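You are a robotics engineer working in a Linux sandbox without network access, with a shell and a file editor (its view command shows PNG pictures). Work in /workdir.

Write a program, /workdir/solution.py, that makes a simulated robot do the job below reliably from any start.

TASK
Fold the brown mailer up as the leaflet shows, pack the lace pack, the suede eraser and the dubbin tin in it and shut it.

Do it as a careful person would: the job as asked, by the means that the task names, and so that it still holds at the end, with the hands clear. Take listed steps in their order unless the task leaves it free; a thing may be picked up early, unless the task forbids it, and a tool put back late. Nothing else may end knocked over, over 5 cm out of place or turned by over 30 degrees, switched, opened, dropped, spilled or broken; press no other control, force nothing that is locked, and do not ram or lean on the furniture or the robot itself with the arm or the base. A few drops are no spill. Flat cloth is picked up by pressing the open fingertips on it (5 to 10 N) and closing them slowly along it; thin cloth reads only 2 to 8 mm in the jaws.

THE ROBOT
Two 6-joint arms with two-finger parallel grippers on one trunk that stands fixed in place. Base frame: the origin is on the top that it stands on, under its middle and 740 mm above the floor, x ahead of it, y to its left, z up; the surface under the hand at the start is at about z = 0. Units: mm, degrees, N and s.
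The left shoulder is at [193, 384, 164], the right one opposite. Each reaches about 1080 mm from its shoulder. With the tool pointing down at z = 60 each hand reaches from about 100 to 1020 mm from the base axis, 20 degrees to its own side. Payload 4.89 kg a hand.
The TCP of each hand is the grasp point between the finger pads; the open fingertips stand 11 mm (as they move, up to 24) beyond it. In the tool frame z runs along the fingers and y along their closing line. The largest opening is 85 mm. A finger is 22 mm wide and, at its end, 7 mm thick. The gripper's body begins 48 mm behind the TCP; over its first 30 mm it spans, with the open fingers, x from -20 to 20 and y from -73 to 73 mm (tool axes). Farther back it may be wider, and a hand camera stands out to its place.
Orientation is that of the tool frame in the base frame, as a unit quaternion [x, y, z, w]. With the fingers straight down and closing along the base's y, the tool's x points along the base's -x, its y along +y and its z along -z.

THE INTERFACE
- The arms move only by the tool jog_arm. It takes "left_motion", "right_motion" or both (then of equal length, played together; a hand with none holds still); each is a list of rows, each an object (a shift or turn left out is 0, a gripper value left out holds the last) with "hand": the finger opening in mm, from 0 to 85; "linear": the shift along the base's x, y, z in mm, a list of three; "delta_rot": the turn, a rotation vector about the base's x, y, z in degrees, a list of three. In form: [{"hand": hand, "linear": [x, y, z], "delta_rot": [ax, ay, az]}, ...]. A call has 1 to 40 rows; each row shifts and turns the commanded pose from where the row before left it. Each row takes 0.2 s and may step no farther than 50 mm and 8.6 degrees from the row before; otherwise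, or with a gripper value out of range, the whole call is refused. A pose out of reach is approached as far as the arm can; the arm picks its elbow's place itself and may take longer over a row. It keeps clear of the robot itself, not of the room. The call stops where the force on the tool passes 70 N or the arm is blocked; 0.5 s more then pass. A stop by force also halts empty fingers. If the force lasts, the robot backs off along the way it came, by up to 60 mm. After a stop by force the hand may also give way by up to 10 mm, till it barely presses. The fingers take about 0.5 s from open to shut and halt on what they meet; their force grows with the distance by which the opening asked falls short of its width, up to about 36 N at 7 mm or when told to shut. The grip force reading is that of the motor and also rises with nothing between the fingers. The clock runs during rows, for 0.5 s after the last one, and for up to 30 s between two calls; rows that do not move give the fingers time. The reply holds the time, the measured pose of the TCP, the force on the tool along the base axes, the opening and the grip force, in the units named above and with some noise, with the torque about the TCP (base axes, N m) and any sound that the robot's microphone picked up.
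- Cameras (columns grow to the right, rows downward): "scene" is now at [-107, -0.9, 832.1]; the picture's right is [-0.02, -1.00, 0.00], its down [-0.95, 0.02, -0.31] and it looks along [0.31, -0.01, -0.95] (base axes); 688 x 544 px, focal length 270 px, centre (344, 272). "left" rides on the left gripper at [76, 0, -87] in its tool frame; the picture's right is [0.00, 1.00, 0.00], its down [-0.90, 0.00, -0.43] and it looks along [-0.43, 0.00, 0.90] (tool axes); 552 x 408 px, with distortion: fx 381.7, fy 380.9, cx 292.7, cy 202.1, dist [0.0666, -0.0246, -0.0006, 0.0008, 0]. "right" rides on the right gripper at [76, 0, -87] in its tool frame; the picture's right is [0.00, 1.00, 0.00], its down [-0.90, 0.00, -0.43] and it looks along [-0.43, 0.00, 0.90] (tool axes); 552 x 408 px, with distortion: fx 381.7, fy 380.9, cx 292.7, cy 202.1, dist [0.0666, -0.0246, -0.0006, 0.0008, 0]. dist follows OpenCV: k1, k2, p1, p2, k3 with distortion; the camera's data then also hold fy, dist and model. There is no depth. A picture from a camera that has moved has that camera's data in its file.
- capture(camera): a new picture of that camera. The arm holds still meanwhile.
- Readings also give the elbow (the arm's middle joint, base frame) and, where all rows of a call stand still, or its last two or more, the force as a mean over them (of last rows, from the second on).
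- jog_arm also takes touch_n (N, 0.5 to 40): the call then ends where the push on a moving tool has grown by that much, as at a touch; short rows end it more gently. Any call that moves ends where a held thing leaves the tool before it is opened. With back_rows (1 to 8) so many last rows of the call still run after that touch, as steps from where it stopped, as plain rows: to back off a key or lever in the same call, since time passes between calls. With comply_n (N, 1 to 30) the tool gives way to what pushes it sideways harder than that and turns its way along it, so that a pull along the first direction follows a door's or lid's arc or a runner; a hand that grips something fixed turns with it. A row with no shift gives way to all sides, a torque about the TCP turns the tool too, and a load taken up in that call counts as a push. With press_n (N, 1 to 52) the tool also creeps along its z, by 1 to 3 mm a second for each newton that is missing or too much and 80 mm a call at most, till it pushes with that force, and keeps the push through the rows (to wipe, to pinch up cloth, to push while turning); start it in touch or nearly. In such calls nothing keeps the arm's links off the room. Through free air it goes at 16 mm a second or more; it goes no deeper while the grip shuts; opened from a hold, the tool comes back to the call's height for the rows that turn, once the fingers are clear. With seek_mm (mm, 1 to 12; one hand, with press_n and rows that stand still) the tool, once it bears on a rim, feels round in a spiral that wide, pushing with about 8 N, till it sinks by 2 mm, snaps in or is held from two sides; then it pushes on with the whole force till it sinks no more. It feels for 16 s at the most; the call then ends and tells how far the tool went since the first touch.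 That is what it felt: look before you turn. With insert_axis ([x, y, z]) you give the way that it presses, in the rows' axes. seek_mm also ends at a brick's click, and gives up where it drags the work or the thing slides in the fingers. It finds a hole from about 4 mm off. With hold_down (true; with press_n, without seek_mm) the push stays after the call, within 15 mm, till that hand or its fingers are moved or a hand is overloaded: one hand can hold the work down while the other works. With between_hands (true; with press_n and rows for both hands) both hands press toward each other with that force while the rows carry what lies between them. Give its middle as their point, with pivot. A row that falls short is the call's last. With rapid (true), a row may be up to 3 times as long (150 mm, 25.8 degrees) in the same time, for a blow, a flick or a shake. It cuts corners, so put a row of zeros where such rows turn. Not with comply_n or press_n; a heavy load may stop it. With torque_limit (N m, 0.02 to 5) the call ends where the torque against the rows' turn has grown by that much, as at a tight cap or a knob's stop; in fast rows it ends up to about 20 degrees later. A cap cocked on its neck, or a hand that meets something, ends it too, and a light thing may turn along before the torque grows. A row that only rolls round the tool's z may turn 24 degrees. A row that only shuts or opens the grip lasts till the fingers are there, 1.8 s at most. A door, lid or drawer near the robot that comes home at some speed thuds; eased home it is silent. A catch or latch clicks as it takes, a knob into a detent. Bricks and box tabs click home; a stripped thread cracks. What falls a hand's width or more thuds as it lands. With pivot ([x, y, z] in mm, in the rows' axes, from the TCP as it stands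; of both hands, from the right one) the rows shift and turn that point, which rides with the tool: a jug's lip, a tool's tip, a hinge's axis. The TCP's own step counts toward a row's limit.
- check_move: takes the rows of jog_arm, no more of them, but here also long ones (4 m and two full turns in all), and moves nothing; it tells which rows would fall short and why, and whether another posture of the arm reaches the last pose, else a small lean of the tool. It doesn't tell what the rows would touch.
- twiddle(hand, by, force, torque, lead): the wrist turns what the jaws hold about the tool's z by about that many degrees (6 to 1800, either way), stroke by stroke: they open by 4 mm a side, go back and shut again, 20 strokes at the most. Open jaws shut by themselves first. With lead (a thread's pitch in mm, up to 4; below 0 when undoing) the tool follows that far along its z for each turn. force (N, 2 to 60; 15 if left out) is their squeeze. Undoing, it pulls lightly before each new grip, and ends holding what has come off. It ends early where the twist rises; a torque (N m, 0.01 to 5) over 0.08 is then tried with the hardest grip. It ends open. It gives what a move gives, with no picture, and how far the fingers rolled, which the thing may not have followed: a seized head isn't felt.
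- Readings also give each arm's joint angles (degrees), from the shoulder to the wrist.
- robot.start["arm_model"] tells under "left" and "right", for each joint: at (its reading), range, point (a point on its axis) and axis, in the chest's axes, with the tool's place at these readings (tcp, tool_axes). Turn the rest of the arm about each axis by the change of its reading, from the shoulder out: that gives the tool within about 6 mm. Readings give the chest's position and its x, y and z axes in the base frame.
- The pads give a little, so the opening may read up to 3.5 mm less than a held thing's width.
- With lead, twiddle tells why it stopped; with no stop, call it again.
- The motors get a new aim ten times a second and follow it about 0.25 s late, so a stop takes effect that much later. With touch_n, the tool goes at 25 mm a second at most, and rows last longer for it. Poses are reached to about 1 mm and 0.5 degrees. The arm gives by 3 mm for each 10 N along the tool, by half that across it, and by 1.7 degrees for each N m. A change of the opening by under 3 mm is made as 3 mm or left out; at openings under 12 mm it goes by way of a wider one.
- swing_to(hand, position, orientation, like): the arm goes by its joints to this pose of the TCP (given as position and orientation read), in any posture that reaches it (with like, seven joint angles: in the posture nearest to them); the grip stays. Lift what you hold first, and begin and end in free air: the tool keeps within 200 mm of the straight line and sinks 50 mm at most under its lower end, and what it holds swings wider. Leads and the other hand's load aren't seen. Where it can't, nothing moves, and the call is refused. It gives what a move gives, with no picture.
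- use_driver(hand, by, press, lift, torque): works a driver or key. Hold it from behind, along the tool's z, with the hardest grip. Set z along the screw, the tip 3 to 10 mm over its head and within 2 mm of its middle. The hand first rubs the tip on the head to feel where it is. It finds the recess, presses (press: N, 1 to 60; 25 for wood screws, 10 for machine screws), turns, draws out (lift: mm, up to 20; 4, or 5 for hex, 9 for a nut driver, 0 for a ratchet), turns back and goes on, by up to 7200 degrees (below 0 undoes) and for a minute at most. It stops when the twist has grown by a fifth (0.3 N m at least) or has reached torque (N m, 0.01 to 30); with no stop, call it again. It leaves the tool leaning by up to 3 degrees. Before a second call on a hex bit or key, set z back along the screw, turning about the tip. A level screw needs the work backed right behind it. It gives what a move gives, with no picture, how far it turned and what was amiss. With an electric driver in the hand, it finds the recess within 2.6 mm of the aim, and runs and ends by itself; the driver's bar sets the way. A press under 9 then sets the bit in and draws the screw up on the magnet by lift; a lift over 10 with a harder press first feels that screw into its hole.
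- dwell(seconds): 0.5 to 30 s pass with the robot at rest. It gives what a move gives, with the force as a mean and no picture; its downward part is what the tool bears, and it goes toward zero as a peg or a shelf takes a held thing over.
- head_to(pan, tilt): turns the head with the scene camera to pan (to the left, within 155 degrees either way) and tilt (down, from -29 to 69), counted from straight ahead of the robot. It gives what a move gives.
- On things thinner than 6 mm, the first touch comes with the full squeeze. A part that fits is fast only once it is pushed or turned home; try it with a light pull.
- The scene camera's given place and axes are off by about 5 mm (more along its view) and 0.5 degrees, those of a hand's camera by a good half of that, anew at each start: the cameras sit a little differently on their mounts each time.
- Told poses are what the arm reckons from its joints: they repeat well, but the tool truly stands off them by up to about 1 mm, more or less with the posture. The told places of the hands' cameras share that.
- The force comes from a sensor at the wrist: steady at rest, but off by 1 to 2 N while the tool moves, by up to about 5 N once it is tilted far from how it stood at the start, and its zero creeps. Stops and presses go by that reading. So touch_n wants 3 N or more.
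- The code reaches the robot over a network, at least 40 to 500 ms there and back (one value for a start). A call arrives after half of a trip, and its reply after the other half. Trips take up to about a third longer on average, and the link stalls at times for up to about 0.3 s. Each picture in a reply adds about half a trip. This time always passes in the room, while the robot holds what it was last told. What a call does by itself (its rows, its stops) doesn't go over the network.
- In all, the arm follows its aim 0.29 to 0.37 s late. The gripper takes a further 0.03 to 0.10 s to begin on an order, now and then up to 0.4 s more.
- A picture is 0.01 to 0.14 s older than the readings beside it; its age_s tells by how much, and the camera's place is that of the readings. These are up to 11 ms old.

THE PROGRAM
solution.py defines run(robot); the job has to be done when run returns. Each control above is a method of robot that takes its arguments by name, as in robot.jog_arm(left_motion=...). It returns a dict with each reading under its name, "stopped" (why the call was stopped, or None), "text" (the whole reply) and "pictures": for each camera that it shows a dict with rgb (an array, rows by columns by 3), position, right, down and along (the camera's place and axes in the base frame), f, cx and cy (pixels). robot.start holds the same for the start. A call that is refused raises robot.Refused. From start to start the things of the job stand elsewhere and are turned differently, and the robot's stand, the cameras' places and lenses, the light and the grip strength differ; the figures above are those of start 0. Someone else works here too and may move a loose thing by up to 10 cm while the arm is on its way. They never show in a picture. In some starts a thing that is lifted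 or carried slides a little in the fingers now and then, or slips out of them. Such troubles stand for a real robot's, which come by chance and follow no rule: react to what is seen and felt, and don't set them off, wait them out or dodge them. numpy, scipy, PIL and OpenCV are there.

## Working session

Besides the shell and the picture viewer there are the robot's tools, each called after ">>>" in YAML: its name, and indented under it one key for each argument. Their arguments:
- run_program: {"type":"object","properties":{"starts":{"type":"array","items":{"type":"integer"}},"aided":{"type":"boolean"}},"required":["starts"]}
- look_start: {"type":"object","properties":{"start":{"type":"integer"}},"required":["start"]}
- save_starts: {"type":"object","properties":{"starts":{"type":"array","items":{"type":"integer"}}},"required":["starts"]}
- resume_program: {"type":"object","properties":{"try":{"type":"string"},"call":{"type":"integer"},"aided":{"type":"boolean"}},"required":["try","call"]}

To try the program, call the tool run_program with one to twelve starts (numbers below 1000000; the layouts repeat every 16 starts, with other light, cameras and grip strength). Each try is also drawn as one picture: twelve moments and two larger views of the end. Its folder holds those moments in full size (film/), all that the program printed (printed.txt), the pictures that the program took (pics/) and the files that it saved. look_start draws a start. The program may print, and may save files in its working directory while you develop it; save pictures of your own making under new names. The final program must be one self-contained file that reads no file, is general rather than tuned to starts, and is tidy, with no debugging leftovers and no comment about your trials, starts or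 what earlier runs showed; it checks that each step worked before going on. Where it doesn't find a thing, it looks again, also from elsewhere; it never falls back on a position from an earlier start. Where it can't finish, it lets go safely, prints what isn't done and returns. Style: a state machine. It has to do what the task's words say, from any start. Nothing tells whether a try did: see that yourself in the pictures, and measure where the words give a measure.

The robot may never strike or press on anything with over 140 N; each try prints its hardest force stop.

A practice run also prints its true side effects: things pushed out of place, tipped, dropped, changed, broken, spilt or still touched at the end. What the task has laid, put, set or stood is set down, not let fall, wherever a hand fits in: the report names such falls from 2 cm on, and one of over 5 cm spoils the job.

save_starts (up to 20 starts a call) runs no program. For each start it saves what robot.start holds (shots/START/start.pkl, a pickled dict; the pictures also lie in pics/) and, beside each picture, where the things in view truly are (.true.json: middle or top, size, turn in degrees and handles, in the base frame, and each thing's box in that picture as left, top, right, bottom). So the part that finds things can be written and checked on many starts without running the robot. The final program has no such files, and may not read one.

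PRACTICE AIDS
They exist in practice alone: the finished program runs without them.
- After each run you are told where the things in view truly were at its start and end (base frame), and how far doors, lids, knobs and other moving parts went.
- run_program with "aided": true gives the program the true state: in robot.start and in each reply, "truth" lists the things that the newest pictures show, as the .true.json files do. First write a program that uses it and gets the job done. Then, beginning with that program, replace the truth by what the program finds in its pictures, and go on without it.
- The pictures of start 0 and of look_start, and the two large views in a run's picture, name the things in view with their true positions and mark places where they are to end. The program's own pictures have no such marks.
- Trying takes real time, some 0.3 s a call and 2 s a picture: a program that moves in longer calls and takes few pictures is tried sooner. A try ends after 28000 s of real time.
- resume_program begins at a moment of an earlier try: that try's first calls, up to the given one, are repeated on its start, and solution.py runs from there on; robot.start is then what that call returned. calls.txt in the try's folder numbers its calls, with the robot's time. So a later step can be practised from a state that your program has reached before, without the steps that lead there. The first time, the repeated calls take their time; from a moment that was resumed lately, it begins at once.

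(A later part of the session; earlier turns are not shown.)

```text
truly, at the end (base frame, mm): orange t-shirt middle [351.0, 300.0, 30.0], its own corners (two of the hem, then the upper outer ends) [[274.0, 321.0, 2.0], [340.0, 271.0, 4.0], [339.0, 214.0, 1.0], [296.0, 389.0, 1.0]], the middle of its top edge [450.0, 275.0, 9.0], 18% lying open; brown mailer left wall top middle [306.0, 64.0, 77.0], turned to 88.0 degrees (shut 90.0, open 0.0); brown mailer left outer wall middle [305.0, 67.0, 39.0], turned to 89.6 degrees (shut 90.0, open 0.0); yellow t-shirt middle [317.0, -507.0, 30.0], its own corners (two of the hem, then the upper outer ends) [[283.0, -579.0, 2.0], [343.0, -523.0, 4.0], [399.0, -533.0, 1.0], [220.0, -545.0, 1.0]], the middle of its top edge [359.0, -414.0, 9.0], 18% lying open; brown mailer left inner wall middle [306.0, 60.0, 40.0], turned to 91.5 degrees (shut 90.0, open 0.0); brown mailer right wall top middle [327.0, -105.0, 77.0], turned to 80.8 degrees (shut 90.0, open 0.0); brown mailer lid middle [317.0, -20.0, 74.0], turned to 91.5 degrees (shut 90.0, open 0.0); brown mailer right outer wall middle [327.0, -108.0, 39.0], turned to 89.7 degrees (shut 90.0, open 0.0); brown mailer right lid wing middle [329.0, -97.0, 47.0], turned to 89.2 degrees (shut 90.0, open 0.0); brown mailer right inner wall middle [326.0, -101.0, 41.0], turned to 98.6 degrees (shut 90.0, open 0.0); brown mailer back wall middle [367.0, -14.0, 39.0], turned to 91.0 degrees (shut 90.0, open 0.0); goods tray middle [117.0, 244.0, 6.0], turned -95.0 degrees; brown mailer tuck flap middle [268.0, -27.0, 38.0], turned to 88.2 degrees (shut 90.0, open 0.0); brown mailer front wall middle [265.0, -27.0, 39.0], turned to 89.3 degrees (shut 90.0, open 0.0); folded blue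 t-shirt middle [571.0, -503.0, 31.0], turned -89.0 degrees; folded teal t-shirt middle [579.0, -498.0, 10.0], turned -91.0 degrees
truly, parts that move: door lever turns from 0 (shut) to 40 (open) degrees: -0 at the start, -0 to -0 on the way, -0 at the end; brown mailer tuck flap turns from 90 (shut) to 0 (open) degrees: -0 at the start, -0.8 to 118.3 on the way, 88.2 at the end; brown mailer lid turns from 90 (shut) to 0 (open) degrees: -0 at the start, -16.3 to 91.5 on the way, 91.5 at the end; brown mailer left lid wing turns from 90 (shut) to 0 (open) degrees: 0 at the start, 0 to 172 on the way, 90.1 at the end; brown mailer right lid wing turns from 90 (shut) to 0 (open) degrees: 0 at the start, 0 to 164.9 on the way, 89.2 at the end; brown mailer back wall turns from 90 (shut) to 0 (open) degrees: -0 at the start, -0 to 150.8 on the way, 91 at the end; brown mailer left back ear turns from 90 (shut) to 0 (open) degrees: 0 at the start, -36.6 to 90 on the way, 89.5 at the end; brown mailer right back ear turns from 90 (shut) to 0 (open) degrees: 0 at the start, -36.6 to 163.4 on the way, 89.5 at the end
[0] ! layout 2 {'blank': (45, 35), 'suede eraser': 'beside'}
[21] Trying to lift the lid off the table: the edge of the card is not there.
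[424] Trying to pack the suede eraser: SABOTAGE, dropped.
[532] !   lid z 74.3
[536] !   repeats {'lift the lid off the table': 2, 'make room round the mailer': 3, 'raise the front wall': 5, 'pack the suede eraser': 2}

start 147: the program ran to its end; ended at 1076 s after 469 calls; force stops 0; side effects: none; picture: runs/057_start147/film.png
truly, at the start (base frame, mm): brown mailer middle [162.0, -84.0, 2.0], turned -58.0 degrees; lace pack middle [153.0, 246.0, 12.0], turned -101.0 degrees; brown mailer inside top [165.0, -82.0, 3.0], turned -58.0 degrees; suede eraser middle [98.0, 255.0, 12.0], turned -96.0 degrees; dubbin tin middle [31.0, 265.0, 13.0], turned -99.0 degrees; mailer leaflet middle [558.0, -74.0, 133.0], turned -95.0 degrees; brown mailer tuck flap middle [383.0, 52.0, 2.0], turned to -0.0 degrees (shut 90.0, open 0.0); brown mailer lid middle [312.0, 8.0, 2.0], turned to -0.0 degrees (shut 90.0, open 0.0); brown mailer left lid wing middle [256.0, 97.0, 2.0], turned to 0.0 degrees (shut 90.0, open 0.0); brown mailer right lid wing middle [366.0, -81.0, 2.0], turned to 0.0 degrees (shut 90.0, open 0.0); orange t-shirt middle [351.0, 300.0, 30.0], its own corners (two of the hem, then the upper outer ends) [[274.0, 321.0, 2.0], [340.0, 271.0, 4.0], [339.0, 214.0, 1.0], [296.0, 389.0, 1.0]], the middle of its top edge [450.0, 275.0, 9.0], 18% lying open; brown mailer back wall middle [238.0, -37.0, 2.0], turned to -0.0 degrees (shut 90.0, open 0.0); brown mailer left back ear middle [180.0, 54.0, 2.0], turned to 0.0 degrees (shut 90.0, open 0.0); brown mailer right back ear middle [293.0, -130.0, 2.0], turned to 0.0 degrees (shut 90.0, open 0.0); brown mailer left outer wall middle [96.0, 23.0, 2.0], turned to -0.0 degrees (shut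 90.0, open 0.0); brown mailer right outer wall middle [228.0, -191.0, 2.0], turned to -0.0 degrees (shut 90.0, open 0.0)
truly, at the end (base frame, mm): orange t-shirt middle [351.0, 300.0, 30.0], its own corners (two of the hem, then the upper outer ends) [[274.0, 321.0, 2.0], [340.0, 271.0, 4.0], [339.0, 214.0, 1.0], [296.0, 389.0, 1.0]], the middle of its top edge [450.0, 275.0, 9.0], 18% lying open; brown mailer left wall top middle [301.0, 64.0, 77.0], turned to 88.0 degrees (shut 90.0, open 0.0); brown mailer left outer wall middle [301.0, 68.0, 39.0], turned to 89.6 degrees (shut 90.0, open 0.0); brown mailer left inner wall middle [302.0, 61.0, 40.0], turned to 91.4 degrees (shut 90.0, open 0.0); yellow t-shirt middle [317.0, -507.0, 30.0], its own corners (two of the hem, then the upper outer ends) [[283.0, -579.0, 2.0], [343.0, -523.0, 4.0], [399.0, -533.0, 1.0], [220.0, -545.0, 1.0]], the middle of its top edge [359.0, -414.0, 9.0], 18% lying open; brown mailer right wall top middle [324.0, -104.0, 77.0], turned to 88.0 degrees (shut 90.0, open 0.0); brown mailer lid middle [313.0, -20.0, 74.0], turned to 91.5 degrees (shut 90.0, open 0.0); brown mailer right outer wall middle [325.0, -108.0, 39.0], turned to 89.6 degrees (shut 90.0, open 0.0); brown mailer right lid wing middle [326.0, -96.0, 47.0], turned to 89.2 degrees (shut 90.0, open 0.0); brown mailer tuck flap middle [264.0, -27.0, 38.0], turned to 88.2 degrees (shut 90.0, open 0.0); brown mailer front wall middle [261.0, -27.0, 39.0], turned to 89.3 degrees (shut 90.0, open 0.0); folded blue t-shirt middle [571.0, -503.0, 31.0], turned -89.0 degrees; mailer leaflet middle [558.0, -74.0, 133.0], turned -95.0 degrees; goods tray middle [86.0, 257.0, 6.0], turned -99.0 degrees; folded teal t-shirt middle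 [579.0, -498.0, 10.0], turned -91.0 degrees
truly, parts that move: brown mailer tuck flap turns from 90 (shut) to 0 (open) degrees: -0 at the start, -0.6 to 116.5 on the way, 88.2 at the end; brown mailer lid turns from 90 (shut) to 0 (open) degrees: -0 at the start, -17 to 91.5 on the way, 91.5 at the end; brown mailer left lid wing turns from 90 (shut) to 0 (open) degrees: 0 at the start, -0.1 to 172 on the way, 89.2 at the end; brown mailer right lid wing turns from 90 (shut) to 0 (open) degrees: 0 at the start, -0.1 to 172 on the way, 89.2 at the end; brown mailer back wall turns from 90 (shut) to 0 (open) degrees: -0 at the start, -0 to 149.6 on the way, 91 at the end; brown mailer left back ear turns from 90 (shut) to 0 (open) degrees: 0 at the start, -29.1 to 90 on the way, 89.5 at the end; brown mailer right back ear turns from 90 (shut) to 0 (open) degrees: 0 at the start, -29.1 to 165.8 on the way, 89.5 at the end; brown mailer left outer wall turns from 90 (shut) to 0 (open) degrees: -0 at the start, -0.2 to 90.3 on the way, 89.6 at the end
[0] ! layout 3 {'carry': 1, 'dubbin tin': 1.0}
[122] Trying to move the mailer out: SABOTAGE, dropped.
[391] Trying to pack the dubbin tin: SABOTAGE, dropped.
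[464] !   lid z 74.3
[468] !   repeats {'lift the lid off the table': 2, 'make room round the mailer': 4, 'move the mailer out': 2}

start 148: the program ran to its end; ended at 970 s after 459 calls; force stops 0; side effects: none; picture: runs/057_start148/film.png
truly, at the start (base frame, mm): brown mailer middle [137.0, -126.0, 2.0], turned -79.0 degrees; lace pack middle [193.0, 256.0, 12.0], turned -91.0 degrees; brown mailer inside top [141.0, -126.0, 3.0], turned -79.0 degrees; suede eraser middle [137.0, 255.0, 12.0], turned -86.0 degrees; dubbin tin middle [69.0, 255.0, 13.0], turned -89.0 degrees; mailer leaflet middle [600.0, -42.0, 133.0], turned -95.0 degrees; brown mailer tuck flap middle [392.0, -76.0, 2.0], turned to -0.0 degrees (shut 90.0, open 0.0); brown mailer left lid wing middle [289.0, 10.0, 2.0], turned to 0.0 degrees (shut 90.0, open 0.0); brown mailer lid middle [310.0, -92.0, 2.0], turned to -0.0 degrees (shut 90.0, open 0.0); door lever middle [664.0, 661.0, 281.0], turned to -0.0 degrees (shut 0.0, open 40.0); brown mailer right lid wing middle [329.0, -195.0, 2.0], turned to 0.0 degrees (shut 90.0, open 0.0); door middle [664.0, 950.0, 259.0], turned to 0.0 degrees (shut 0.0, open 100.0); orange t-shirt middle [351.0, 300.0, 30.0], its own corners (two of the hem, then the upper outer ends) [[274.0, 321.0, 2.0], [340.0, 271.0, 4.0], [339.0, 214.0, 1.0], [296.0, 389.0, 1.0]], the middle of its top edge [450.0, 275.0, 9.0], 18% lying open; brown mailer left back ear middle [202.0, -4.0, 2.0], turned to 0.0 degrees (shut 90.0, open 0.0); brown mailer back wall middle [224.0, -109.0, 2.0], turned to -0.0 degrees (shut 90.0, open 0.0); brown mailer right back ear middle [244.0, -215.0, 2.0], turned to 0.0 degrees (shut 90.0, open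 0.0)
truly, at the end (base frame, mm): brown mailer middle [315.0, -20.0, 2.0], turned -82.0 degrees; lace pack middle [317.0, -16.0, 11.0], turned -171.0 degrees; brown mailer inside top [319.0, -20.0, 3.0], turned -82.0 degrees; suede eraser middle [331.0, -72.0, 11.0], turned -172.0 degrees; dubbin tin middle [320.0, -21.0, 28.0], turned -171.0 degrees; yellow t-shirt middle [317.0, -507.0, 30.0], its own corners (two of the hem, then the upper outer ends) [[283.0, -579.0, 2.0], [343.0, -523.0, 4.0], [399.0, -533.0, 1.0], [220.0, -545.0, 1.0]], the middle of its top edge [359.0, -414.0, 9.0], 18% lying open; brown mailer right wall top middle [326.0, -105.0, 76.0], turned to 93.0 degrees (shut 90.0, open 0.0); brown mailer tuck flap middle [368.0, -13.0, 210.0], turned to 1.2 degrees (shut 90.0, open 0.0); brown mailer right outer wall middle [327.0, -108.0, 39.0], turned to 89.6 degrees (shut 90.0, open 0.0); brown mailer right front ear middle [298.0, -109.0, 37.0], turned to 89.5 degrees (shut 90.0, open 0.0); brown mailer lid middle [367.0, -13.0, 126.0], turned to -0.2 degrees (shut 90.0, open 0.0); folded blue t-shirt middle [571.0, -503.0, 31.0], turned -89.0 degrees; folded teal t-shirt middle [579.0, -498.0, 10.0], turned -91.0 degrees; brown mailer front wall middle [264.0, -27.0, 39.0], turned to 90.1 degrees (shut 90.0, open 0.0); brown mailer back wall middle [366.0, -13.0, 39.0], turned to 89.4 degrees (shut 90.0, open 0.0); mailer leaflet middle [600.0, -42.0, 133.0], turned -95.0 degrees
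truly, parts that move: brown mailer tuck flap turns from 90 (shut) to 0 (open) degrees: -0 at the start, -0.5 to 4 on the way, 1.2 at the end; brown mailer left lid wing turns from 90 (shut) to 0 (open) degrees: 0 at the start, 0 to 7.8 on the way, 7.8 at the end; brown mailer lid turns from 90 (shut) to 0 (open) degrees: -0 at the start, -0.3 to 9 on the way, -0.2 at the end; door lever turns from 0 (shut) to 40 (open) degrees: -0 at the start, -0 to -0 on the way, -0 at the end; brown mailer right lid wing turns from 90 (shut) to 0 (open) degrees: 0 at the start, 0 to 0 on the way, 0 at the end; door turns from 0 (shut) to 100 (open) degrees: 0 at the start, 0 to 0 on the way, 0 at the end; brown mailer left back ear turns from 90 (shut) to 0 (open) degrees: 0 at the start, -30.5 to 90 on the way, 89.4 at the end; brown mailer back wall turns from 90 (shut) to 0 (open) degrees: -0 at the start, -0 to 149.9 on the way, 89.4 at the end
[0] ! layout 4 {'lace pack': 1.0}
[290] Trying to pack the lace pack: SABOTAGE, dropped.
[354] Trying to pack the lace pack: the lace pack has been moved.
[368] Trying to pack the lace pack: the lace pack has been moved.
[383] Trying to pack the lace pack: the lace pack has been moved.
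[397] Trying to pack the lace pack: the lace pack has been moved.
[411] Trying to pack the lace pack: the lace pack has been moved.
[426] Trying to pack the lace pack: the lace pack has been moved.
[440] Trying to pack the lace pack: the lace pack has been moved.
[454] Trying to pack the lace pack: the lace pack has been moved.
[458] Stopping: 9 tries to pack the lace pack were not enough.
[458] Not done: pack the lace pack, fold the left wing, fold the right wing, fold the tuck flap, tuck the lid in, press the lid home.

start 149: the program ran to its end; ended at 991 s after 460 calls; force stops 0; side effects: none; picture: runs/057_start149/film.png
truly, at the start (base frame, mm): brown mailer middle [149.0, -125.0, 2.0], turned -92.0 degrees; lace pack middle [188.0, 251.0, 12.0], turned -84.0 degrees; brown mailer inside top [153.0, -125.0, 3.0], turned -92.0 degrees; suede eraser middle [133.0, 243.0, 12.0], turned -79.0 degrees; dubbin tin middle [65.0, 233.0, 13.0], turned -82.0 degrees; mailer leaflet middle [586.0, -92.0, 133.0], turned -86.0 degrees; brown mailer left lid wing middle [327.0, -25.0, 2.0], turned to 0.0 degrees (shut 90.0, open 0.0); brown mailer tuck flap middle [409.0, -133.0, 2.0], turned to -0.0 degrees (shut 90.0, open 0.0); brown mailer lid middle [325.0, -130.0, 2.0], turned to -0.0 degrees (shut 90.0, open 0.0); door middle [664.0, 950.0, 259.0], turned to 0.0 degrees (shut 0.0, open 100.0); brown mailer left back ear middle [240.0, -20.0, 2.0], turned to 0.0 degrees (shut 90.0, open 0.0); orange t-shirt middle [351.0, 300.0, 30.0], its own corners (two of the hem, then the upper outer ends) [[274.0, 321.0, 2.0], [340.0, 271.0, 4.0], [339.0, 214.0, 1.0], [296.0, 389.0, 1.0]], the middle of its top edge [450.0, 275.0, 9.0],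 18% lying open; brown mailer back wall middle [238.0, -127.0, 2.0], turned to -0.0 degrees (shut 90.0, open 0.0); brown mailer right lid wing middle [321.0, -235.0, 2.0], turned to 0.0 degrees (shut 90.0, open 0.0)
truly, at the end (base frame, mm): brown mailer middle [314.0, -20.0, 2.0], turned -82.0 degrees; lace pack middle [311.0, 33.0, 11.0], turned -171.0 degrees; brown mailer inside top [318.0, -20.0, 3.0], turned -82.0 degrees; suede eraser middle [324.0, -18.0, 11.0], turned -171.0 degrees; dubbin tin middle [320.0, -20.0, 28.0], turned -163.0 degrees; brown mailer right lid wing middle [381.0, -116.0, 125.0], turned to 0.0 degrees (shut 90.0, open 0.0); yellow t-shirt middle [317.0, -507.0, 30.0], its own corners (two of the hem, then the upper outer ends) [[283.0, -579.0, 2.0], [343.0, -523.0, 4.0], [399.0, -533.0, 1.0], [220.0, -545.0, 1.0]], the middle of its top edge [359.0, -414.0, 9.0], 18% lying open; brown mailer right wall top middle [327.0, -105.0, 76.0], turned to 92.7 degrees (shut 90.0, open 0.0); brown mailer right outer wall middle [327.0, -108.0, 39.0], turned to 89.6 degrees (shut 90.0, open 0.0); brown mailer lid middle [367.0, -13.0, 127.0], turned to -0.1 degrees (shut 90.0, open 0.0); folded blue t-shirt middle [571.0, -503.0, 31.0], turned -89.0 degrees; mailer leaflet middle [586.0, -92.0, 133.0], turned -86.0 degrees; folded teal t-shirt middle [579.0, -498.0, 10.0], turned -91.0 degrees; brown mailer front wall middle [264.0, -27.0, 39.0], turned to 90.5 degrees (shut 90.0, open 0.0); brown mailer back wall middle [366.0, -13.0, 39.0], turned to 89.5 degrees (shut 90.0, open 0.0)
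truly, parts that move: brown mailer left lid wing turns from 90 (shut) to 0 (open) degrees: 0 at the start, 0 to 6.2 on the way, 6.2 at the end; brown mailer tuck flap turns from 90 (shut) to 0 (open) degrees: -0 at the start, -0.7 to 4.1 on the way, 1.2 at the end; brown mailer lid turns from 90 (shut) to 0 (open) degrees: -0 at the start, -0.2 to 8.8 on the way, -0.1 at the end; door turns from 0 (shut) to 100 (open) degrees: 0 at the start, 0 to 0 on the way, 0 at the end; brown mailer left back ear turns from 90 (shut) to 0 (open) degrees: 0 at the start, -30.4 to 90 on the way, 89.4 at the end; brown mailer back wall turns from 90 (shut) to 0 (open) degrees: -0 at the start, -0 to 149.9 on the way, 89.5 at the end; brown mailer right lid wing turns from 90 (shut) to 0 (open) degrees: 0 at the start, 0 to 0 on the way, 0 at the end; brown mailer left outer wall turns from 90 (shut) to 0 (open) degrees: -0 at the start, -0.2 to 90.3 on the way, 89.6 at the end
[0] ! layout 5 {'suede eraser': 1.0}
[317] Trying to pack the suede eraser: SABOTAGE, dropped.
[354] Trying to pack the suede eraser: the suede eraser is not in sight.
[363] Trying to pack the suede eraser: the suede eraser is not in sight.
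[373] Trying to pack the lace pack: the lace pack has been moved.
[388] Trying to pack the lace pack: the lace pack has been moved.
[399] Trying to pack the suede eraser: the suede eraser is not in sight.
[408] Trying to pack the suede eraser: the suede eraser is not in sight.
[417] Trying to pack the suede eraser: the suede eraser is not in sight.
[427] Trying to pack the lace pack: the lace pack has been moved.
[438] Trying to pack the suede eraser: the suede eraser is not in sight.
[447] Trying to pack the suede eraser: the suede eraser is not in sight.
[457] Trying to pack the suede eraser: the suede eraser is not in sight.
[459] Stopping: 9 tries to pack the suede eraser were not enough.
[459] Not done: pack the suede eraser, fold the left wing, fold the right wing, fold the tuck flap, tuck the lid in, press the lid home.

start 150: the program ran to its end; ended at 1086 s after 495 calls; force stops 1, the hardest at 71 N; side effects: none; picture: runs/057_start150/film.png
truly, at the start (base frame, mm): brown mailer middle [167.0, -70.0, 2.0], turned -126.0 degrees; lace pack middle [173.0, 254.0, 12.0], turned -86.0 degrees; brown mailer inside top [171.0, -73.0, 3.0], turned -126.0 degrees; suede eraser middle [117.0, 248.0, 12.0], turned -81.0 degrees; dubbin tin middle [50.0, 241.0, 13.0], turned -84.0 degrees; mailer leaflet middle [570.0, -106.0, 133.0], turned -105.0 degrees; brown mailer left lid wing middle [371.0, -87.0, 2.0], turned to 0.0 degrees (shut 90.0, open 0.0); brown mailer left back ear middle [301.0, -34.0, 2.0], turned to 0.0 degrees (shut 90.0, open 0.0); brown mailer left inner wall middle [288.0, 98.0, 2.0], turned to 0.0 degrees (shut 90.0, open 0.0); brown mailer left wall top middle [264.0, 65.0, 2.0], turned to 0.0 degrees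 (shut 90.0, open 0.0); brown mailer left outer wall middle [241.0, 32.0, 2.0], turned to -0.0 degrees (shut 90.0, open 0.0); orange t-shirt middle [351.0, 300.0, 30.0], its own corners (two of the hem, then the upper outer ends) [[274.0, 321.0, 2.0], [340.0, 271.0, 4.0], [339.0, 214.0, 1.0], [296.0, 389.0, 1.0]], the middle of its top edge [450.0, 275.0, 9.0], 18% lying open; brown mailer lid middle [311.0, -173.0, 2.0], turned to -0.0 degrees (shut 90.0, open 0.0); brown mailer tuck flap middle [379.0, -222.0, 2.0], turned to -0.0 degrees (shut 90.0, open 0.0); brown mailer back wall middle [240.0, -122.0, 2.0], turned to -0.0 degrees (shut 90.0, open 0.0); brown mailer left front ear middle [159.0, 68.0, 2.0], turned to -0.0 degrees (shut 90.0, open 0.0)
truly, at the end (base frame, mm): brown mailer middle [323.0, -24.0, 2.0], turned -74.0 degrees; lace pack middle [263.0, 117.0, 8.0], turned -177.0 degrees; brown mailer inside top [327.0, -23.0, 3.0], turned -74.0 degrees; suede eraser middle [118.0, 248.0, 12.0], turned -81.0 degrees; dubbin tin middle [50.0, 241.0, 13.0], turned -84.0 degrees; brown mailer right lid wing middle [402.0, -110.0, 125.0], turned to 0.2 degrees (shut 90.0, open 0.0); yellow t-shirt middle [317.0, -507.0, 30.0], its own corners (two of the hem, then the upper outer ends) [[283.0, -579.0, 2.0], [343.0, -523.0, 4.0], [399.0, -533.0, 1.0], [220.0, -545.0, 1.0]], the middle of its top edge [359.0, -414.0, 9.0], 18% lying open; brown mailer right wall top middle [346.0, -106.0, 77.0], turned to 90.8 degrees (shut 90.0, open 0.0); brown mailer tuck flap middle [374.0, -9.0, 210.0], turned to 0.7 degrees (shut 90.0, open 0.0); brown mailer right outer wall middle [347.0, -109.0, 39.0], turned to 89.6 degrees (shut 90.0, open 0.0); brown mailer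 right inner wall middle [345.0, -102.0, 40.0], turned to 88.7 degrees (shut 90.0, open 0.0); brown mailer lid middle [373.0, -10.0, 127.0], turned to -0.4 degrees (shut 90.0, open 0.0); mailer leaflet middle [570.0, -106.0, 133.0], turned -105.0 degrees; folded blue t-shirt middle [571.0, -503.0, 31.0], turned -89.0 degrees; folded teal t-shirt middle [579.0, -498.0, 10.0], turned -91.0 degrees; brown mailer front wall middle [273.0, -38.0, 39.0], turned to 90.0 degrees (shut 90.0, open 0.0)
truly, parts that move: brown mailer left lid wing turns from 90 (shut) to 0 (open) degrees: 0 at the start, 0 to 8 on the way, 8 at the end; brown mailer left back ear turns from 90 (shut) to 0 (open) degrees: 0 at the start, -29.7 to 90 on the way, 89.5 at the end; brown mailer left inner wall turns from 90 (shut) to 0 (open) degrees: 0 at the start, -0.1 to 110.5 on the way, 94.9 at the end; brown mailer left wall top turns from 90 (shut) to 0 (open) degrees: 0 at the start, -0.1 to 88.2 on the way, 84.5 at the end; brown mailer left outer wall turns from 90 (shut) to 0 (open) degrees: -0 at the start, -0.2 to 90.3 on the way, 89.7 at the end; brown mailer lid turns from 90 (shut) to 0 (open) degrees: -0 at the start, -0.8 to 8.6 on the way, -0.4 at the end; brown mailer tuck flap turns from 90 (shut) to 0 (open) degrees: -0 at the start, -0.2 to 4.1 on the way, 0.7 at the end; brown mailer back wall turns from 90 (shut) to 0 (open) degrees: -0 at the start, -0 to 149.7 on the way, 89.6 at the end
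[0] ! layout 6 {'lace pack': 0.2}
[351] Trying to pack the lace pack: SABOTAGE, dropped.
[369] Trying to pack the lace pack: the right arm cannot reach [262.  94.  34.].
[389] Trying to pack the lace pack: there is no room for the fingers beside the lace pack.
[409] Trying to pack the lace pack: there is no room for the fingers beside the lace pack.
[436] Trying to pack the lace pack: the right arm cannot reach [262. 110.  34.].
[457] Trying to pack the lace pack: there is no room for the fingers beside the lace pack.
[488] ! [488] stop: stopped in row 1 (right hand): the force on the tool passed its limit 
[488] Trying to pack the lace pack: the right arm stopped in row 1 (right hand): the force on the tool passed its limit at 71 N (the readings are from after the stop); the commanded pose is now the measured one.
[493] Stopping: 9 tries to pack the lace pack were not enough.
[493] Not done: pack the lace pack, pack the suede eraser, pack the dubbin tin, fold the left wing, fold the right wing, fold the tuck flap, tuck the lid in, press the lid home.

start 151: the program ran to its end; ended at 1259 s after 518 calls; force stops 0; side effects: none; picture: runs/057_start151/film.png
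truly, at the start (base frame, mm): brown mailer middle [109.0, -130.0, 2.0], turned -95.0 degrees; lace pack middle [161.0, 284.0, 12.0], turned -90.0 degrees; brown mailer inside top [113.0, -130.0, 3.0], turned -95.0 degrees; suede eraser middle [105.0, 282.0, 12.0], turned -85.0 degrees; dubbin tin middle [37.0, 280.0, 13.0], turned -88.0 degrees; mailer leaflet middle [600.0, -126.0, 133.0], turned -92.0 degrees; orange t-shirt middle [351.0, 300.0, 30.0], its own corners (two of the hem, then the upper outer ends) [[274.0, 321.0, 2.0], [340.0, 271.0, 4.0], [339.0, 214.0, 1.0], [296.0, 389.0, 1.0]], the middle of its top edge [450.0, 275.0, 9.0], 18% lying open; brown mailer left lid wing middle [292.0, -41.0, 2.0], turned to 0.0 degrees (shut 90.0, open 0.0); brown mailer tuck flap middle [368.0, -152.0, 2.0], turned to -0.0 degrees (shut 90.0, open 0.0); brown mailer lid middle [285.0, -145.0, 2.0], turned to -0.0 degrees (shut 90.0, open 0.0); brown mailer left back ear middle [205.0, -30.0, 2.0], turned to 0.0 degrees (shut 90.0, open 0.0); brown mailer back wall middle [198.0, -137.0, 2.0], turned to -0.0 degrees (shut 90.0, open 0.0); brown mailer left inner wall middle [127.0, 76.0, 2.0], turned to 0.0 degrees (shut 90.0, open 0.0); brown mailer left wall top middle [123.0, 36.0, 2.0], turned to 0.0 degrees (shut 90.0, open 0.0); brown mailer right lid wing middle [274.0, -249.0, 2.0], turned to 0.0 degrees (shut 90.0, open 0.0)
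truly, at the end (base frame, mm): orange t-shirt middle [351.0, 300.0, 30.0], its own corners (two of the hem, then the upper outer ends) [[274.0, 321.0, 2.0], [340.0, 271.0, 4.0], [339.0, 214.0, 1.0], [296.0, 389.0, 1.0]], the middle of its top edge [450.0, 275.0, 9.0], 18% lying open; brown mailer left wall top middle [312.0, 63.0, 77.0], turned to 90.7 degrees (shut 90.0, open 0.0); brown mailer left outer wall middle [311.0, 66.0, 39.0], turned to 89.6 degrees (shut 90.0, open 0.0); brown mailer left inner wall middle [312.0, 59.0, 40.0], turned to 88.7 degrees (shut 90.0, open 0.0); yellow t-shirt middle [317.0, -507.0, 30.0], its own corners (two of the hem, then the upper outer ends) [[283.0, -579.0, 2.0], [343.0, -523.0, 4.0], [399.0, -533.0, 1.0], [220.0, -545.0, 1.0]], the middle of its top edge [359.0, -414.0, 9.0], 18% lying open; brown mailer right wall top middle [328.0, -107.0, 77.0], turned to 89.7 degrees (shut 90.0, open 0.0); brown mailer lid middle [320.0, -22.0, 74.0], turned to 91.5 degrees (shut 90.0, open 0.0); brown mailer right outer wall middle [328.0, -110.0, 39.0], turned to 89.6 degrees (shut 90.0, open 0.0); brown mailer right lid wing middle [330.0, -99.0, 47.0], turned to 89.3 degrees (shut 90.0, open 0.0); brown mailer right inner wall middle [327.0, -103.0, 40.0], turned to 89.8 degrees (shut 90.0, open 0.0); brown mailer back wall middle [370.0, -17.0, 39.0], turned to 91.0 degrees (shut 90.0, open 0.0); brown mailer tuck flap middle [271.0, -27.0, 38.0], turned to 88.2 degrees (shut 90.0, open 0.0); brown mailer front wall middle [268.0, -27.0, 39.0], turned to 89.3 degrees (shut 90.0, open 0.0); folded blue t-shirt middle [571.0, -503.0, 31.0], turned -89.0 degrees; mailer leaflet middle [600.0, -126.0, 133.0], turned -92.0 degrees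; goods tray middle [94.0, 282.0, 6.0], turned -88.0 degrees
truly, parts that move: brown mailer left lid wing turns from 90 (shut) to 0 (open) degrees: 0 at the start, 0 to 172 on the way, 89.7 at the end; brown mailer tuck flap turns from 90 (shut) to 0 (open) degrees: -0 at the start, -8.3 to 117.7 on the way, 88.2 at the end; brown mailer lid turns from 90 (shut) to 0 (open) degrees: -0 at the start, -15.4 to 91.5 on the way, 91.5 at the end; brown mailer left back ear turns from 90 (shut) to 0 (open) degrees: 0 at the start, -31.6 to 90 on the way, 89.5 at the end; brown mailer back wall turns from 90 (shut) to 0 (open) degrees: -0 at the start, -0 to 149.9 on the way, 91 at the end; brown mailer left inner wall turns from 90 (shut) to 0 (open) degrees: 0 at the start, 0 to 110 on the way, 88.7 at the end; brown mailer left wall top turns from 90 (shut) to 0 (open) degrees: 0 at the start, 0 to 99.3 on the way, 90.7 at the end; brown mailer right lid wing turns from 90 (shut) to 0 (open) degrees: 0 at the start, 0 to 172 on the way, 89.3 at the end
[0] ! layout 7 {'dubbin tin': 'beside', 'miss lace pack': (0, 14)}
[346] Trying to pack the lace pack: there is no room for the fingers beside the lace pack.
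[416] Trying to pack the dubbin tin: SABOTAGE, dropped.
[513] !   lid z 74.7
[517] !   repeats {'lift the lid off the table': 2, 'make room round the mailer': 3, 'raise the front wall': 2, 'pack the lace pack': 2, 'pack the dubbin tin': 2}

start 152: the program ran to its end; ended at 1353 s after 536 calls; force stops 1, the hardest at 76 N; side effects: none; picture: runs/057_start152/film.png
truly, at the start (base frame, mm): brown mailer middle [174.0, -50.0, 2.0], turned -82.0 degrees; lace pack middle [148.0, 282.0, 12.0], turned -91.0 degrees; brown mailer inside top [177.0, -50.0, 3.0], turned -82.0 degrees; suede eraser middle [92.0, 280.0, 12.0], turned -86.0 degrees; dubbin tin middle [24.0, 279.0, 13.0], turned -89.0 degrees; brown mailer left lid wing middle [333.0, 78.0, 2.0], turned to 0.0 degrees (shut 90.0, open 0.0); mailer leaflet middle [603.0, -7.0, 133.0], turned -97.0 degrees; brown mailer tuck flap middle [431.0, -14.0, 2.0], turned to -0.0 degrees (shut 90.0, open 0.0); brown mailer lid middle [348.0, -26.0, 2.0], turned to -0.0 degrees (shut 90.0, open 0.0); brown mailer left back ear middle [245.0, 69.0, 2.0], turned to 0.0 degrees (shut 90.0, open 0.0); orange t-shirt middle [351.0, 300.0, 30.0], its own corners (two of the hem, then the upper outer ends) [[274.0, 321.0, 2.0], [340.0, 271.0, 4.0], [339.0, 214.0, 1.0], [296.0, 389.0, 1.0]], the middle of its top edge [450.0, 275.0, 9.0], 18% lying open; brown mailer back wall middle [262.0, -38.0, 2.0], turned to -0.0 degrees (shut 90.0, open 0.0); brown mailer right lid wing middle [362.0, -130.0, 2.0], turned to 0.0 degrees (shut 90.0, open 0.0); brown mailer right back ear middle [275.0, -145.0, 2.0], turned to 0.0 degrees (shut 90.0, open 0.0); brown mailer left outer wall middle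 [156.0, 75.0, 2.0], turned to -0.0 degrees (shut 90.0, open 0.0); brown mailer left wall top middle [150.0, 115.0, 2.0], turned to 0.0 degrees (shut 90.0, open 0.0)
truly, at the end (base frame, mm): orange t-shirt middle [351.0, 300.0, 30.0], its own corners (two of the hem, then the upper outer ends) [[274.0, 321.0, 2.0], [340.0, 271.0, 4.0], [339.0, 214.0, 1.0], [296.0, 389.0, 1.0]], the middle of its top edge [450.0, 275.0, 9.0], 18% lying open; brown mailer left wall top middle [335.0, 68.0, 77.0], turned to 88.3 degrees (shut 90.0, open 0.0); brown mailer left outer wall middle [334.0, 71.0, 39.0], turned to 89.6 degrees (shut 90.0, open 0.0); brown mailer left inner wall middle [335.0, 64.0, 40.0], turned to 91.1 degrees (shut 90.0, open 0.0); yellow t-shirt middle [317.0, -507.0, 30.0], its own corners (two of the hem, then the upper outer ends) [[283.0, -579.0, 2.0], [343.0, -523.0, 4.0], [399.0, -533.0, 1.0], [220.0, -545.0, 1.0]], the middle of its top edge [359.0, -414.0, 9.0], 18% lying open; brown mailer right wall top middle [351.0, -101.0, 77.0], turned to 89.7 degrees (shut 90.0, open 0.0); brown mailer lid middle [343.0, -17.0, 74.0], turned to 91.5 degrees (shut 90.0, open 0.0); brown mailer right outer wall middle [352.0, -105.0, 39.0], turned to 89.6 degrees (shut 90.0, open 0.0); brown mailer right lid wing middle [353.0, -93.0, 47.0], turned to 90.3 degrees (shut 90.0, open 0.0); brown mailer right inner wall middle [351.0, -98.0, 40.0], turned to 89.7 degrees (shut 90.0, open 0.0); brown mailer back wall middle [394.0, -12.0, 39.0], turned to 91.0 degrees (shut 90.0, open 0.0); brown mailer front wall middle [291.0, -22.0, 39.0], turned to 89.3 degrees (shut 90.0, open 0.0); folded blue t-shirt middle [571.0, -503.0, 31.0], turned -89.0 degrees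; folded teal t-shirt middle [579.0, -498.0, 10.0], turned -91.0 degrees; goods tray middle [80.0, 280.0, 6.0], turned -89.0 degrees; mailer leaflet middle [603.0, -7.0, 133.0], turned -97.0 degrees
truly, parts that move: brown mailer left lid wing turns from 90 (shut) to 0 (open) degrees: 0 at the start, -3.6 to 172 on the way, 90.5 at the end; brown mailer tuck flap turns from 90 (shut) to 0 (open) degrees: -0 at the start, -0.3 to 116.8 on the way, 88.2 at the end; brown mailer lid turns from 90 (shut) to 0 (open) degrees: -0 at the start, -16.1 to 91.5 on the way, 91.5 at the end; brown mailer left back ear turns from 90 (shut) to 0 (open) degrees: 0 at the start, -33.3 to 90 on the way, 89.5 at the end; brown mailer back wall turns from 90 (shut) to 0 (open) degrees: -0 at the start, -0 to 150.1 on the way, 91 at the end; brown mailer right lid wing turns from 90 (shut) to 0 (open) degrees: 0 at the start, 0 to 172 on the way, 90.3 at the end; brown mailer right back ear turns from 90 (shut) to 0 (open) degrees: 0 at the start, -33.3 to 164 on the way, 89.5 at the end; brown mailer left outer wall turns from 90 (shut) to 0 (open) degrees: -0 at the start, -0.2 to 90.3 on the way, 89.6 at the end
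[0] ! layout 8 {'suede eraser': 0.43}
[319] Trying to pack the suede eraser: SABOTAGE, dropped.
[335] ! [335] stop: stopped in row 1 (right hand): the force on the tool passed its limit 
[335] Trying to pack the suede eraser: the right arm stopped in row 1 (right hand): the force on the tool passed its limit at 76 N (the readings are from after the stop); the commanded pose is now the measured one.
[393] Trying to pack the suede eraser: there is no room for the fingers beside the suede eraser.
[531] !   lid z 74.7
[535] !   repeats {'make room round the mailer': 3, 'pack the lace pack': 4, 'pack the suede eraser': 4}

start 153: the program ran to its end; ended at 1301 s after 496 calls; force stops 0; side effects: none; picture: runs/057_start153/film.png
truly, at the start (base frame, mm): brown mailer middle [150.0, -106.0, 2.0], turned -107.0 degrees; lace pack middle [159.0, 259.0, 12.0], turned -78.0 degrees; brown mailer inside top [154.0, -107.0, 3.0], turned -107.0 degrees; suede eraser middle [105.0, 246.0, 12.0], turned -73.0 degrees; dubbin tin middle [39.0, 229.0, 13.0], turned -76.0 degrees; mailer leaflet middle [566.0, 18.0, 133.0], turned -85.0 degrees; brown mailer left lid wing middle [348.0, -55.0, 2.0], turned to 0.0 degrees (shut 90.0, open 0.0); door lever middle [664.0, 661.0, 281.0], turned to -0.0 degrees (shut 0.0, open 40.0); brown mailer left back ear middle [265.0, -27.0, 2.0], turned to 0.0 degrees (shut 90.0, open 0.0); brown mailer left inner wall middle [209.0, 93.0, 2.0], turned to 0.0 degrees (shut 90.0, open 0.0); brown mailer left wall top middle [198.0, 54.0, 2.0], turned to 0.0 degrees (shut 90.0, open 0.0); brown mailer left outer wall middle [186.0, 15.0, 2.0], turned to -0.0 degrees (shut 90.0, open 0.0); orange t-shirt middle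 [351.0, 300.0, 30.0], its own corners (two of the hem, then the upper outer ends) [[274.0, 321.0, 2.0], [340.0, 271.0, 4.0], [339.0, 214.0, 1.0], [296.0, 389.0, 1.0]], the middle of its top edge [450.0, 275.0, 9.0], 18% lying open; brown mailer lid middle [319.0, -156.0, 2.0], turned to -0.0 degrees (shut 90.0, open 0.0); brown mailer tuck flap middle [400.0, -180.0, 2.0], turned to -0.0 degrees (shut 90.0, open 0.0); brown mailer back wall middle [236.0, -131.0, 2.0], turned to -0.0 degrees (shut 90.0, open 0.0)
truly, at the end (base frame, mm): orange t-shirt middle [351.0, 300.0, 30.0], its own corners (two of the hem, then the upper outer ends) [[274.0, 321.0, 2.0], [340.0, 271.0, 4.0], [339.0, 214.0, 1.0], [296.0, 389.0, 1.0]], the middle of its top edge [450.0, 275.0, 9.0], 18% lying open; brown mailer left wall top middle [308.0, 65.0, 77.0], turned to 86.2 degrees (shut 90.0, open 0.0); yellow t-shirt middle [317.0, -507.0, 30.0], its own corners (two of the hem, then the upper outer ends) [[283.0, -579.0, 2.0], [343.0, -523.0, 4.0], [399.0, -533.0, 1.0], [220.0, -545.0, 1.0]], the middle of its top edge [359.0, -414.0, 9.0], 18% lying open; brown mailer right wall top middle [330.0, -104.0, 77.0], turned to 89.8 degrees (shut 90.0, open 0.0); brown mailer lid middle [319.0, -20.0, 74.0], turned to 91.5 degrees (shut 90.0, open 0.0); brown mailer right outer wall middle [330.0, -108.0, 39.0], turned to 89.6 degrees (shut 90.0, open 0.0); brown mailer right lid wing middle [331.0, -96.0, 47.0], turned to 90.0 degrees (shut 90.0, open 0.0); mailer leaflet middle [566.0, 18.0, 133.0], turned -85.0 degrees; brown mailer tuck flap middle [270.0, -26.0, 38.0], turned to 88.2 degrees (shut 90.0, open 0.0); brown mailer front wall middle [267.0, -27.0, 39.0], turned to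 89.3 degrees (shut 90.0, open 0.0); folded blue t-shirt middle [571.0, -503.0, 31.0], turned -89.0 degrees; goods tray middle [93.0, 243.0, 6.0], turned -76.0 degrees; folded teal t-shirt middle [579.0, -498.0, 10.0], turned -91.0 degrees
truly, parts that move: brown mailer left lid wing turns from 90 (shut) to 0 (open) degrees: 0 at the start, 0 to 172 on the way, 90.1 at the end; door lever turns from 0 (shut) to 40 (open) degrees: -0 at the start, -0 to -0 on the way, -0 at the end; brown mailer left back ear turns from 90 (shut) to 0 (open) degrees: 0 at the start, -33.9 to 90 on the way, 89.5 at the end; brown mailer left inner wall turns from 90 (shut) to 0 (open) degrees: 0 at the start, 0 to 109.6 on the way, 93.2 at the end; brown mailer left wall top turns from 90 (shut) to 0 (open) degrees: 0 at the start, 0 to 91.7 on the way, 86.2 at the end; brown mailer left outer wall turns from 90 (shut) to 0 (open) degrees: -0 at the start, -0.2 to 90.3 on the way, 89.6 at the end; brown mailer lid turns from 90 (shut) to 0 (open) degrees: -0 at the start, -15.5 to 91.5 on the way, 91.5 at the end; brown mailer tuck flap turns from 90 (shut) to 0 (open) degrees: -0 at the start, -0.4 to 118.6 on the way, 88.2 at the end
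[0] ! layout 9 {'lace pack': (-30, 35)}
[280] Trying to lock the right wall: the tab did not click.
[343] Trying to pack the lace pack: the lace pack meets the rim.
[491] !   lid z 74.5
[495] !   repeats {'make room round the mailer': 3, 'lock the right wall': 2, 'pack the lace pack': 2}

start 155: the program ran to its end; ended at 617 s after 248 calls; force stops 1, the hardest at 80 N; side effects: none; picture: runs/057_start155/film.png
truly, at the start (base frame, mm): brown mailer middle [130.0, -126.0, 2.0], turned -83.0 degrees; lace pack middle [156.0, 244.0, 12.0], turned -106.0 degrees; suede eraser middle [102.0, 258.0, 12.0], turned -101.0 degrees; dubbin tin middle [36.0, 274.0, 13.0], turned -104.0 degrees; mailer leaflet middle [532.0, -146.0, 133.0], turned -90.0 degrees; door lever middle [664.0, 661.0, 281.0], turned to -0.0 degrees (shut 0.0, open 40.0); orange t-shirt middle [351.0, 300.0, 30.0], its own corners (two of the hem, then the upper outer ends) [[274.0, 321.0, 2.0], [340.0, 271.0, 4.0], [339.0, 214.0, 1.0], [296.0, 389.0, 1.0]], the middle of its top edge [450.0, 275.0, 9.0], 18% lying open; brown mailer tuck flap middle [388.0, -94.0, 2.0], turned to -0.0 degrees (shut 90.0, open 0.0); brown mailer lid middle [305.0, -104.0, 2.0], turned to -0.0 degrees (shut 90.0, open 0.0); brown mailer right lid wing middle [317.0, -208.0, 2.0], turned to 0.0 degrees (shut 90.0, open 0.0); brown mailer left back ear middle [203.0, -8.0, 2.0], turned to 0.0 degrees (shut 90.0, open 0.0); brown mailer back wall middle [218.0, -115.0, 2.0], turned to -0.0 degrees (shut 90.0, open 0.0)
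truly, at the end (base frame, mm): brown mailer middle [294.0, -86.0, 2.0], turned -92.0 degrees; lace pack middle [156.0, 244.0, 12.0], turned -106.0 degrees; suede eraser middle [102.0, 258.0, 12.0], turned -101.0 degrees; dubbin tin middle [36.0, 274.0, 13.0], turned -104.0 degrees; brown mailer tuck flap middle [473.0, -93.0, 124.0], turned to -5.1 degrees (shut 90.0, open 0.0); mailer leaflet middle [534.0, -145.0, 133.0], turned -90.0 degrees; brown mailer lid middle [439.0, -92.0, 48.0], turned to 68.1 degrees (shut 90.0, open 0.0); brown mailer right lid wing middle [437.0, -196.0, 46.0], turned to -5.6 degrees (shut 90.0, open 0.0); orange t-shirt middle [351.0, 300.0, 30.0], its own corners (two of the hem, then the upper outer ends) [[274.0, 321.0, 2.0], [340.0, 271.0, 4.0], [339.0, 214.0, 1.0], [296.0, 389.0, 1.0]], the middle of its top edge [450.0, 275.0, 9.0], 18% lying open; brown mailer right back ear middle [377.0, -190.0, 18.0], turned to 45.7 degrees (shut 90.0, open 0.0); brown mailer left inner wall middle [301.0, 74.0, 72.0], turned to 63.3 degrees (shut 90.0, open 0.0); brown mailer back wall middle [383.0, -89.0, 2.0], turned to 0.0 degrees (shut 90.0, open 0.0); brown mailer left back ear middle [385.0, 7.0, 21.0], turned to 58.6 degrees (shut 90.0, open 0.0); brown mailer left wall top middle [301.0, 74.0, 34.0], turned to 7.4 degrees (shut 90.0, open 0.0); brown mailer left outer wall middle [299.0, 37.0, 17.0], turned to 24.2 degrees (shut 90.0, open 0.0); brown mailer right front ear middle [260.0, -170.0, 39.0], turned to 88.1 degrees (shut 90.0, open 0.0)
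truly, parts that move: door lever turns from 0 (shut) to 40 (open) degrees: -0 at the start, -0 to -0 on the way, -0 at the end; brown mailer tuck flap turns from 90 (shut) to 0 (open) degrees: -0 at the start, -6.5 to 7.6 on the way, -5.1 at the end; brown mailer lid turns from 90 (shut) to 0 (open) degrees: -0 at the start, -1.1 to 137.7 on the way, 68.1 at the end; brown mailer right lid wing turns from 90 (shut) to 0 (open) degrees: 0 at the start, -13.1 to 0 on the way, -5.6 at the end; brown mailer left back ear turns from 90 (shut) to 0 (open) degrees: 0 at the start, -30.4 to 110.5 on the way, 58.6 at the end; brown mailer back wall turns from 90 (shut) to 0 (open) degrees: -0 at the start, -30.6 to 150 on the way, 0 at the end; brown mailer right back ear turns from 90 (shut) to 0 (open) degrees: 0 at the start, -30.4 to 62.1 on the way, 45.7 at the end; brown mailer left outer wall turns from 90 (shut) to 0 (open) degrees: -0 at the start, -0.2 to 90.3 on the way, 24.2 at the end
[0] ! layout 11 {('squeeze', -1): 2, 'dubbin tin': 0.2}
[180] Trying to lock the left wall: the tab did not click.
[205] Trying to lock the left wall: the tab did not click.
[229] Trying to lock the left wall: the tab did not click.
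[245] ! [245] stop: stopped in row 19 (right hand): the force on the tool passed its limit
[245] Trying to lock the left wall: the right arm stopped in row 19 (right hand): the force on the tool passed its limit at 80 N (the readings are from after the stop); the commanded pose is now the measured one.
[246] ! [246] stop: stopped in row 2 (right hand): the arm was blocked (hand on something 
[246] Trying to lock the left wall: the right arm stopped in row 2 (right hand): the arm was blocked (hand on something outside); the commanded pose is now the measured one.
[247] ! [247] stop: stopped in row 3 (right hand): the arm was blocked (hand on something 
[247] Stopping: the right arm stopped in row 3 (right hand): the arm was blocked (hand on something outside); the commanded pose is now the measured one.
[247] Not done: lock the left wall, tuck the right back ear in, start the right wall, lock the right wall, set the box ready, pack the lace pack, pack the suede eraser, pack the dubbin tin, fold the left wing, fold the right wing, fold the tuck flap, tuck the lid in, press the lid home.
[248] ! [248] stop: stopped in row 3 (right hand): the arm was blocked (hand on something 
[248] Could not clear the hands: the right arm stopped in row 3 (right hand): the arm was blocked (hand on something outside); the commanded pose is now the measured one.

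start 157: the program ran to its end; ended at 1189 s after 485 calls; force stops 0; side effects: none; picture: runs/057_start157/film.png
truly, at the start (base frame, mm): brown mailer middle [145.0, -105.0, 2.0], turned -70.0 degrees; suede eraser middle [139.0, 240.0, 12.0], turned -81.0 degrees; dubbin tin middle [72.0, 233.0, 13.0], turned -84.0 degrees; door lever middle [664.0, 661.0, 281.0], turned to -0.0 degrees (shut 0.0, open 40.0); mailer leaflet middle [546.0, -118.0, 133.0], turned -82.0 degrees; brown mailer tuck flap middle [389.0, -16.0, 2.0], turned to -0.0 degrees (shut 90.0, open 0.0); brown mailer lid middle [311.0, -45.0, 2.0], turned to -0.0 degrees (shut 90.0, open 0.0); brown mailer left lid wing middle [273.0, 53.0, 2.0], turned to 0.0 degrees (shut 90.0, open 0.0); brown mailer right lid wing middle [346.0, -143.0, 2.0], turned to 0.0 degrees (shut 90.0, open 0.0); brown mailer back wall middle [229.0, -75.0, 2.0], turned to -0.0 degrees (shut 90.0, open 0.0); orange t-shirt middle [351.0, 300.0, 30.0], its own corners (two of the hem, then the upper outer ends) [[274.0, 321.0, 2.0], [340.0, 271.0, 4.0], [339.0, 214.0, 1.0], [296.0, 389.0, 1.0]], the middle of its top edge [450.0, 275.0, 9.0], 18% lying open; brown mailer left back ear middle [190.0, 26.0, 2.0], turned to 0.0 degrees (shut 90.0, open 0.0); brown mailer right back ear middle [264.0, -176.0, 2.0], turned to 0.0 degrees (shut 90.0, open 0.0); door middle [664.0, 950.0, 259.0], turned to 0.0 degrees (shut 0.0, open 100.0)
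truly, at the end (base frame, mm): orange t-shirt middle [351.0, 300.0, 30.0], its own corners (two of the hem, then the upper outer ends) [[274.0, 321.0, 2.0], [340.0, 271.0, 4.0], [339.0, 214.0, 1.0], [296.0, 389.0, 1.0]], the middle of its top edge [450.0, 275.0, 9.0], 18% lying open; yellow t-shirt middle [317.0, -507.0, 30.0], its own corners (two of the hem, then the upper outer ends) [[283.0, -579.0, 2.0], [343.0, -523.0, 4.0], [399.0, -533.0, 1.0], [220.0, -545.0, 1.0]], the middle of its top edge [359.0, -414.0, 9.0], 18% lying open; brown mailer right wall top middle [329.0, -104.0, 77.0], turned to 90.6 degrees (shut 90.0, open 0.0); brown mailer lid middle [319.0, -20.0, 74.0], turned to 91.5 degrees (shut 90.0, open 0.0); brown mailer right outer wall middle [329.0, -108.0, 39.0], turned to 89.6 degrees (shut 90.0, open 0.0); brown mailer right lid wing middle [331.0, -96.0, 47.0], turned to 89.6 degrees (shut 90.0, open 0.0); mailer leaflet middle [547.0, -118.0, 133.0], turned -82.0 degrees; goods tray middle [128.0, 239.0, 6.0], turned -84.0 degrees; brown mailer tuck flap middle [270.0, -26.0, 38.0], turned to 88.2 degrees (shut 90.0, open 0.0); brown mailer front wall middle [267.0, -26.0, 39.0], turned to 89.4 degrees (shut 90.0, open 0.0); folded blue t-shirt middle [571.0, -503.0, 31.0], turned -89.0 degrees; folded teal t-shirt middle [579.0, -498.0, 10.0], turned -91.0 degrees
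truly, parts that move: door lever turns from 0 (shut) to 40 (open) degrees: -0 at the start, -0 to -0 on the way, -0 at the end; brown mailer tuck flap turns from 90 (shut) to 0 (open) degrees: -0 at the start, -0.3 to 118.3 on the way, 88.2 at the end; brown mailer lid turns from 90 (shut) to 0 (open) degrees: -0 at the start, -16.4 to 91.5 on the way, 91.5 at the end; brown mailer left lid wing turns from 90 (shut) to 0 (open) degrees: 0 at the start, -0.1 to 172 on the way, 89.9 at the end; brown mailer right lid wing turns from 90 (shut) to 0 (open) degrees: 0 at the start, 0 to 172 on the way, 89.6 at the end; brown mailer back wall turns from 90 (shut) to 0 (open) degrees: -0 at the start, -0 to 150.2 on the way, 91 at the end; brown mailer left back ear turns from 90 (shut) to 0 (open) degrees: 0 at the start, -32.4 to 90 on the way, 89.5 at the end; brown mailer right back ear turns from 90 (shut) to 0 (open) degrees: 0 at the start, -32.4 to 163.4 on the way, 89.5 at the end
[0] ! layout 13 {'push': 3, 'miss dubbin tin': (12, -10)}
[383] Trying to pack the dubbin tin: there is no room for the fingers beside the dubbin tin.
[480] !   lid z 74.7
[484] !   repeats {'lift the lid off the table': 2, 'make room round the mailer': 2, 'raise the front wall': 2, 'pack the dubbin tin': 2}
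```

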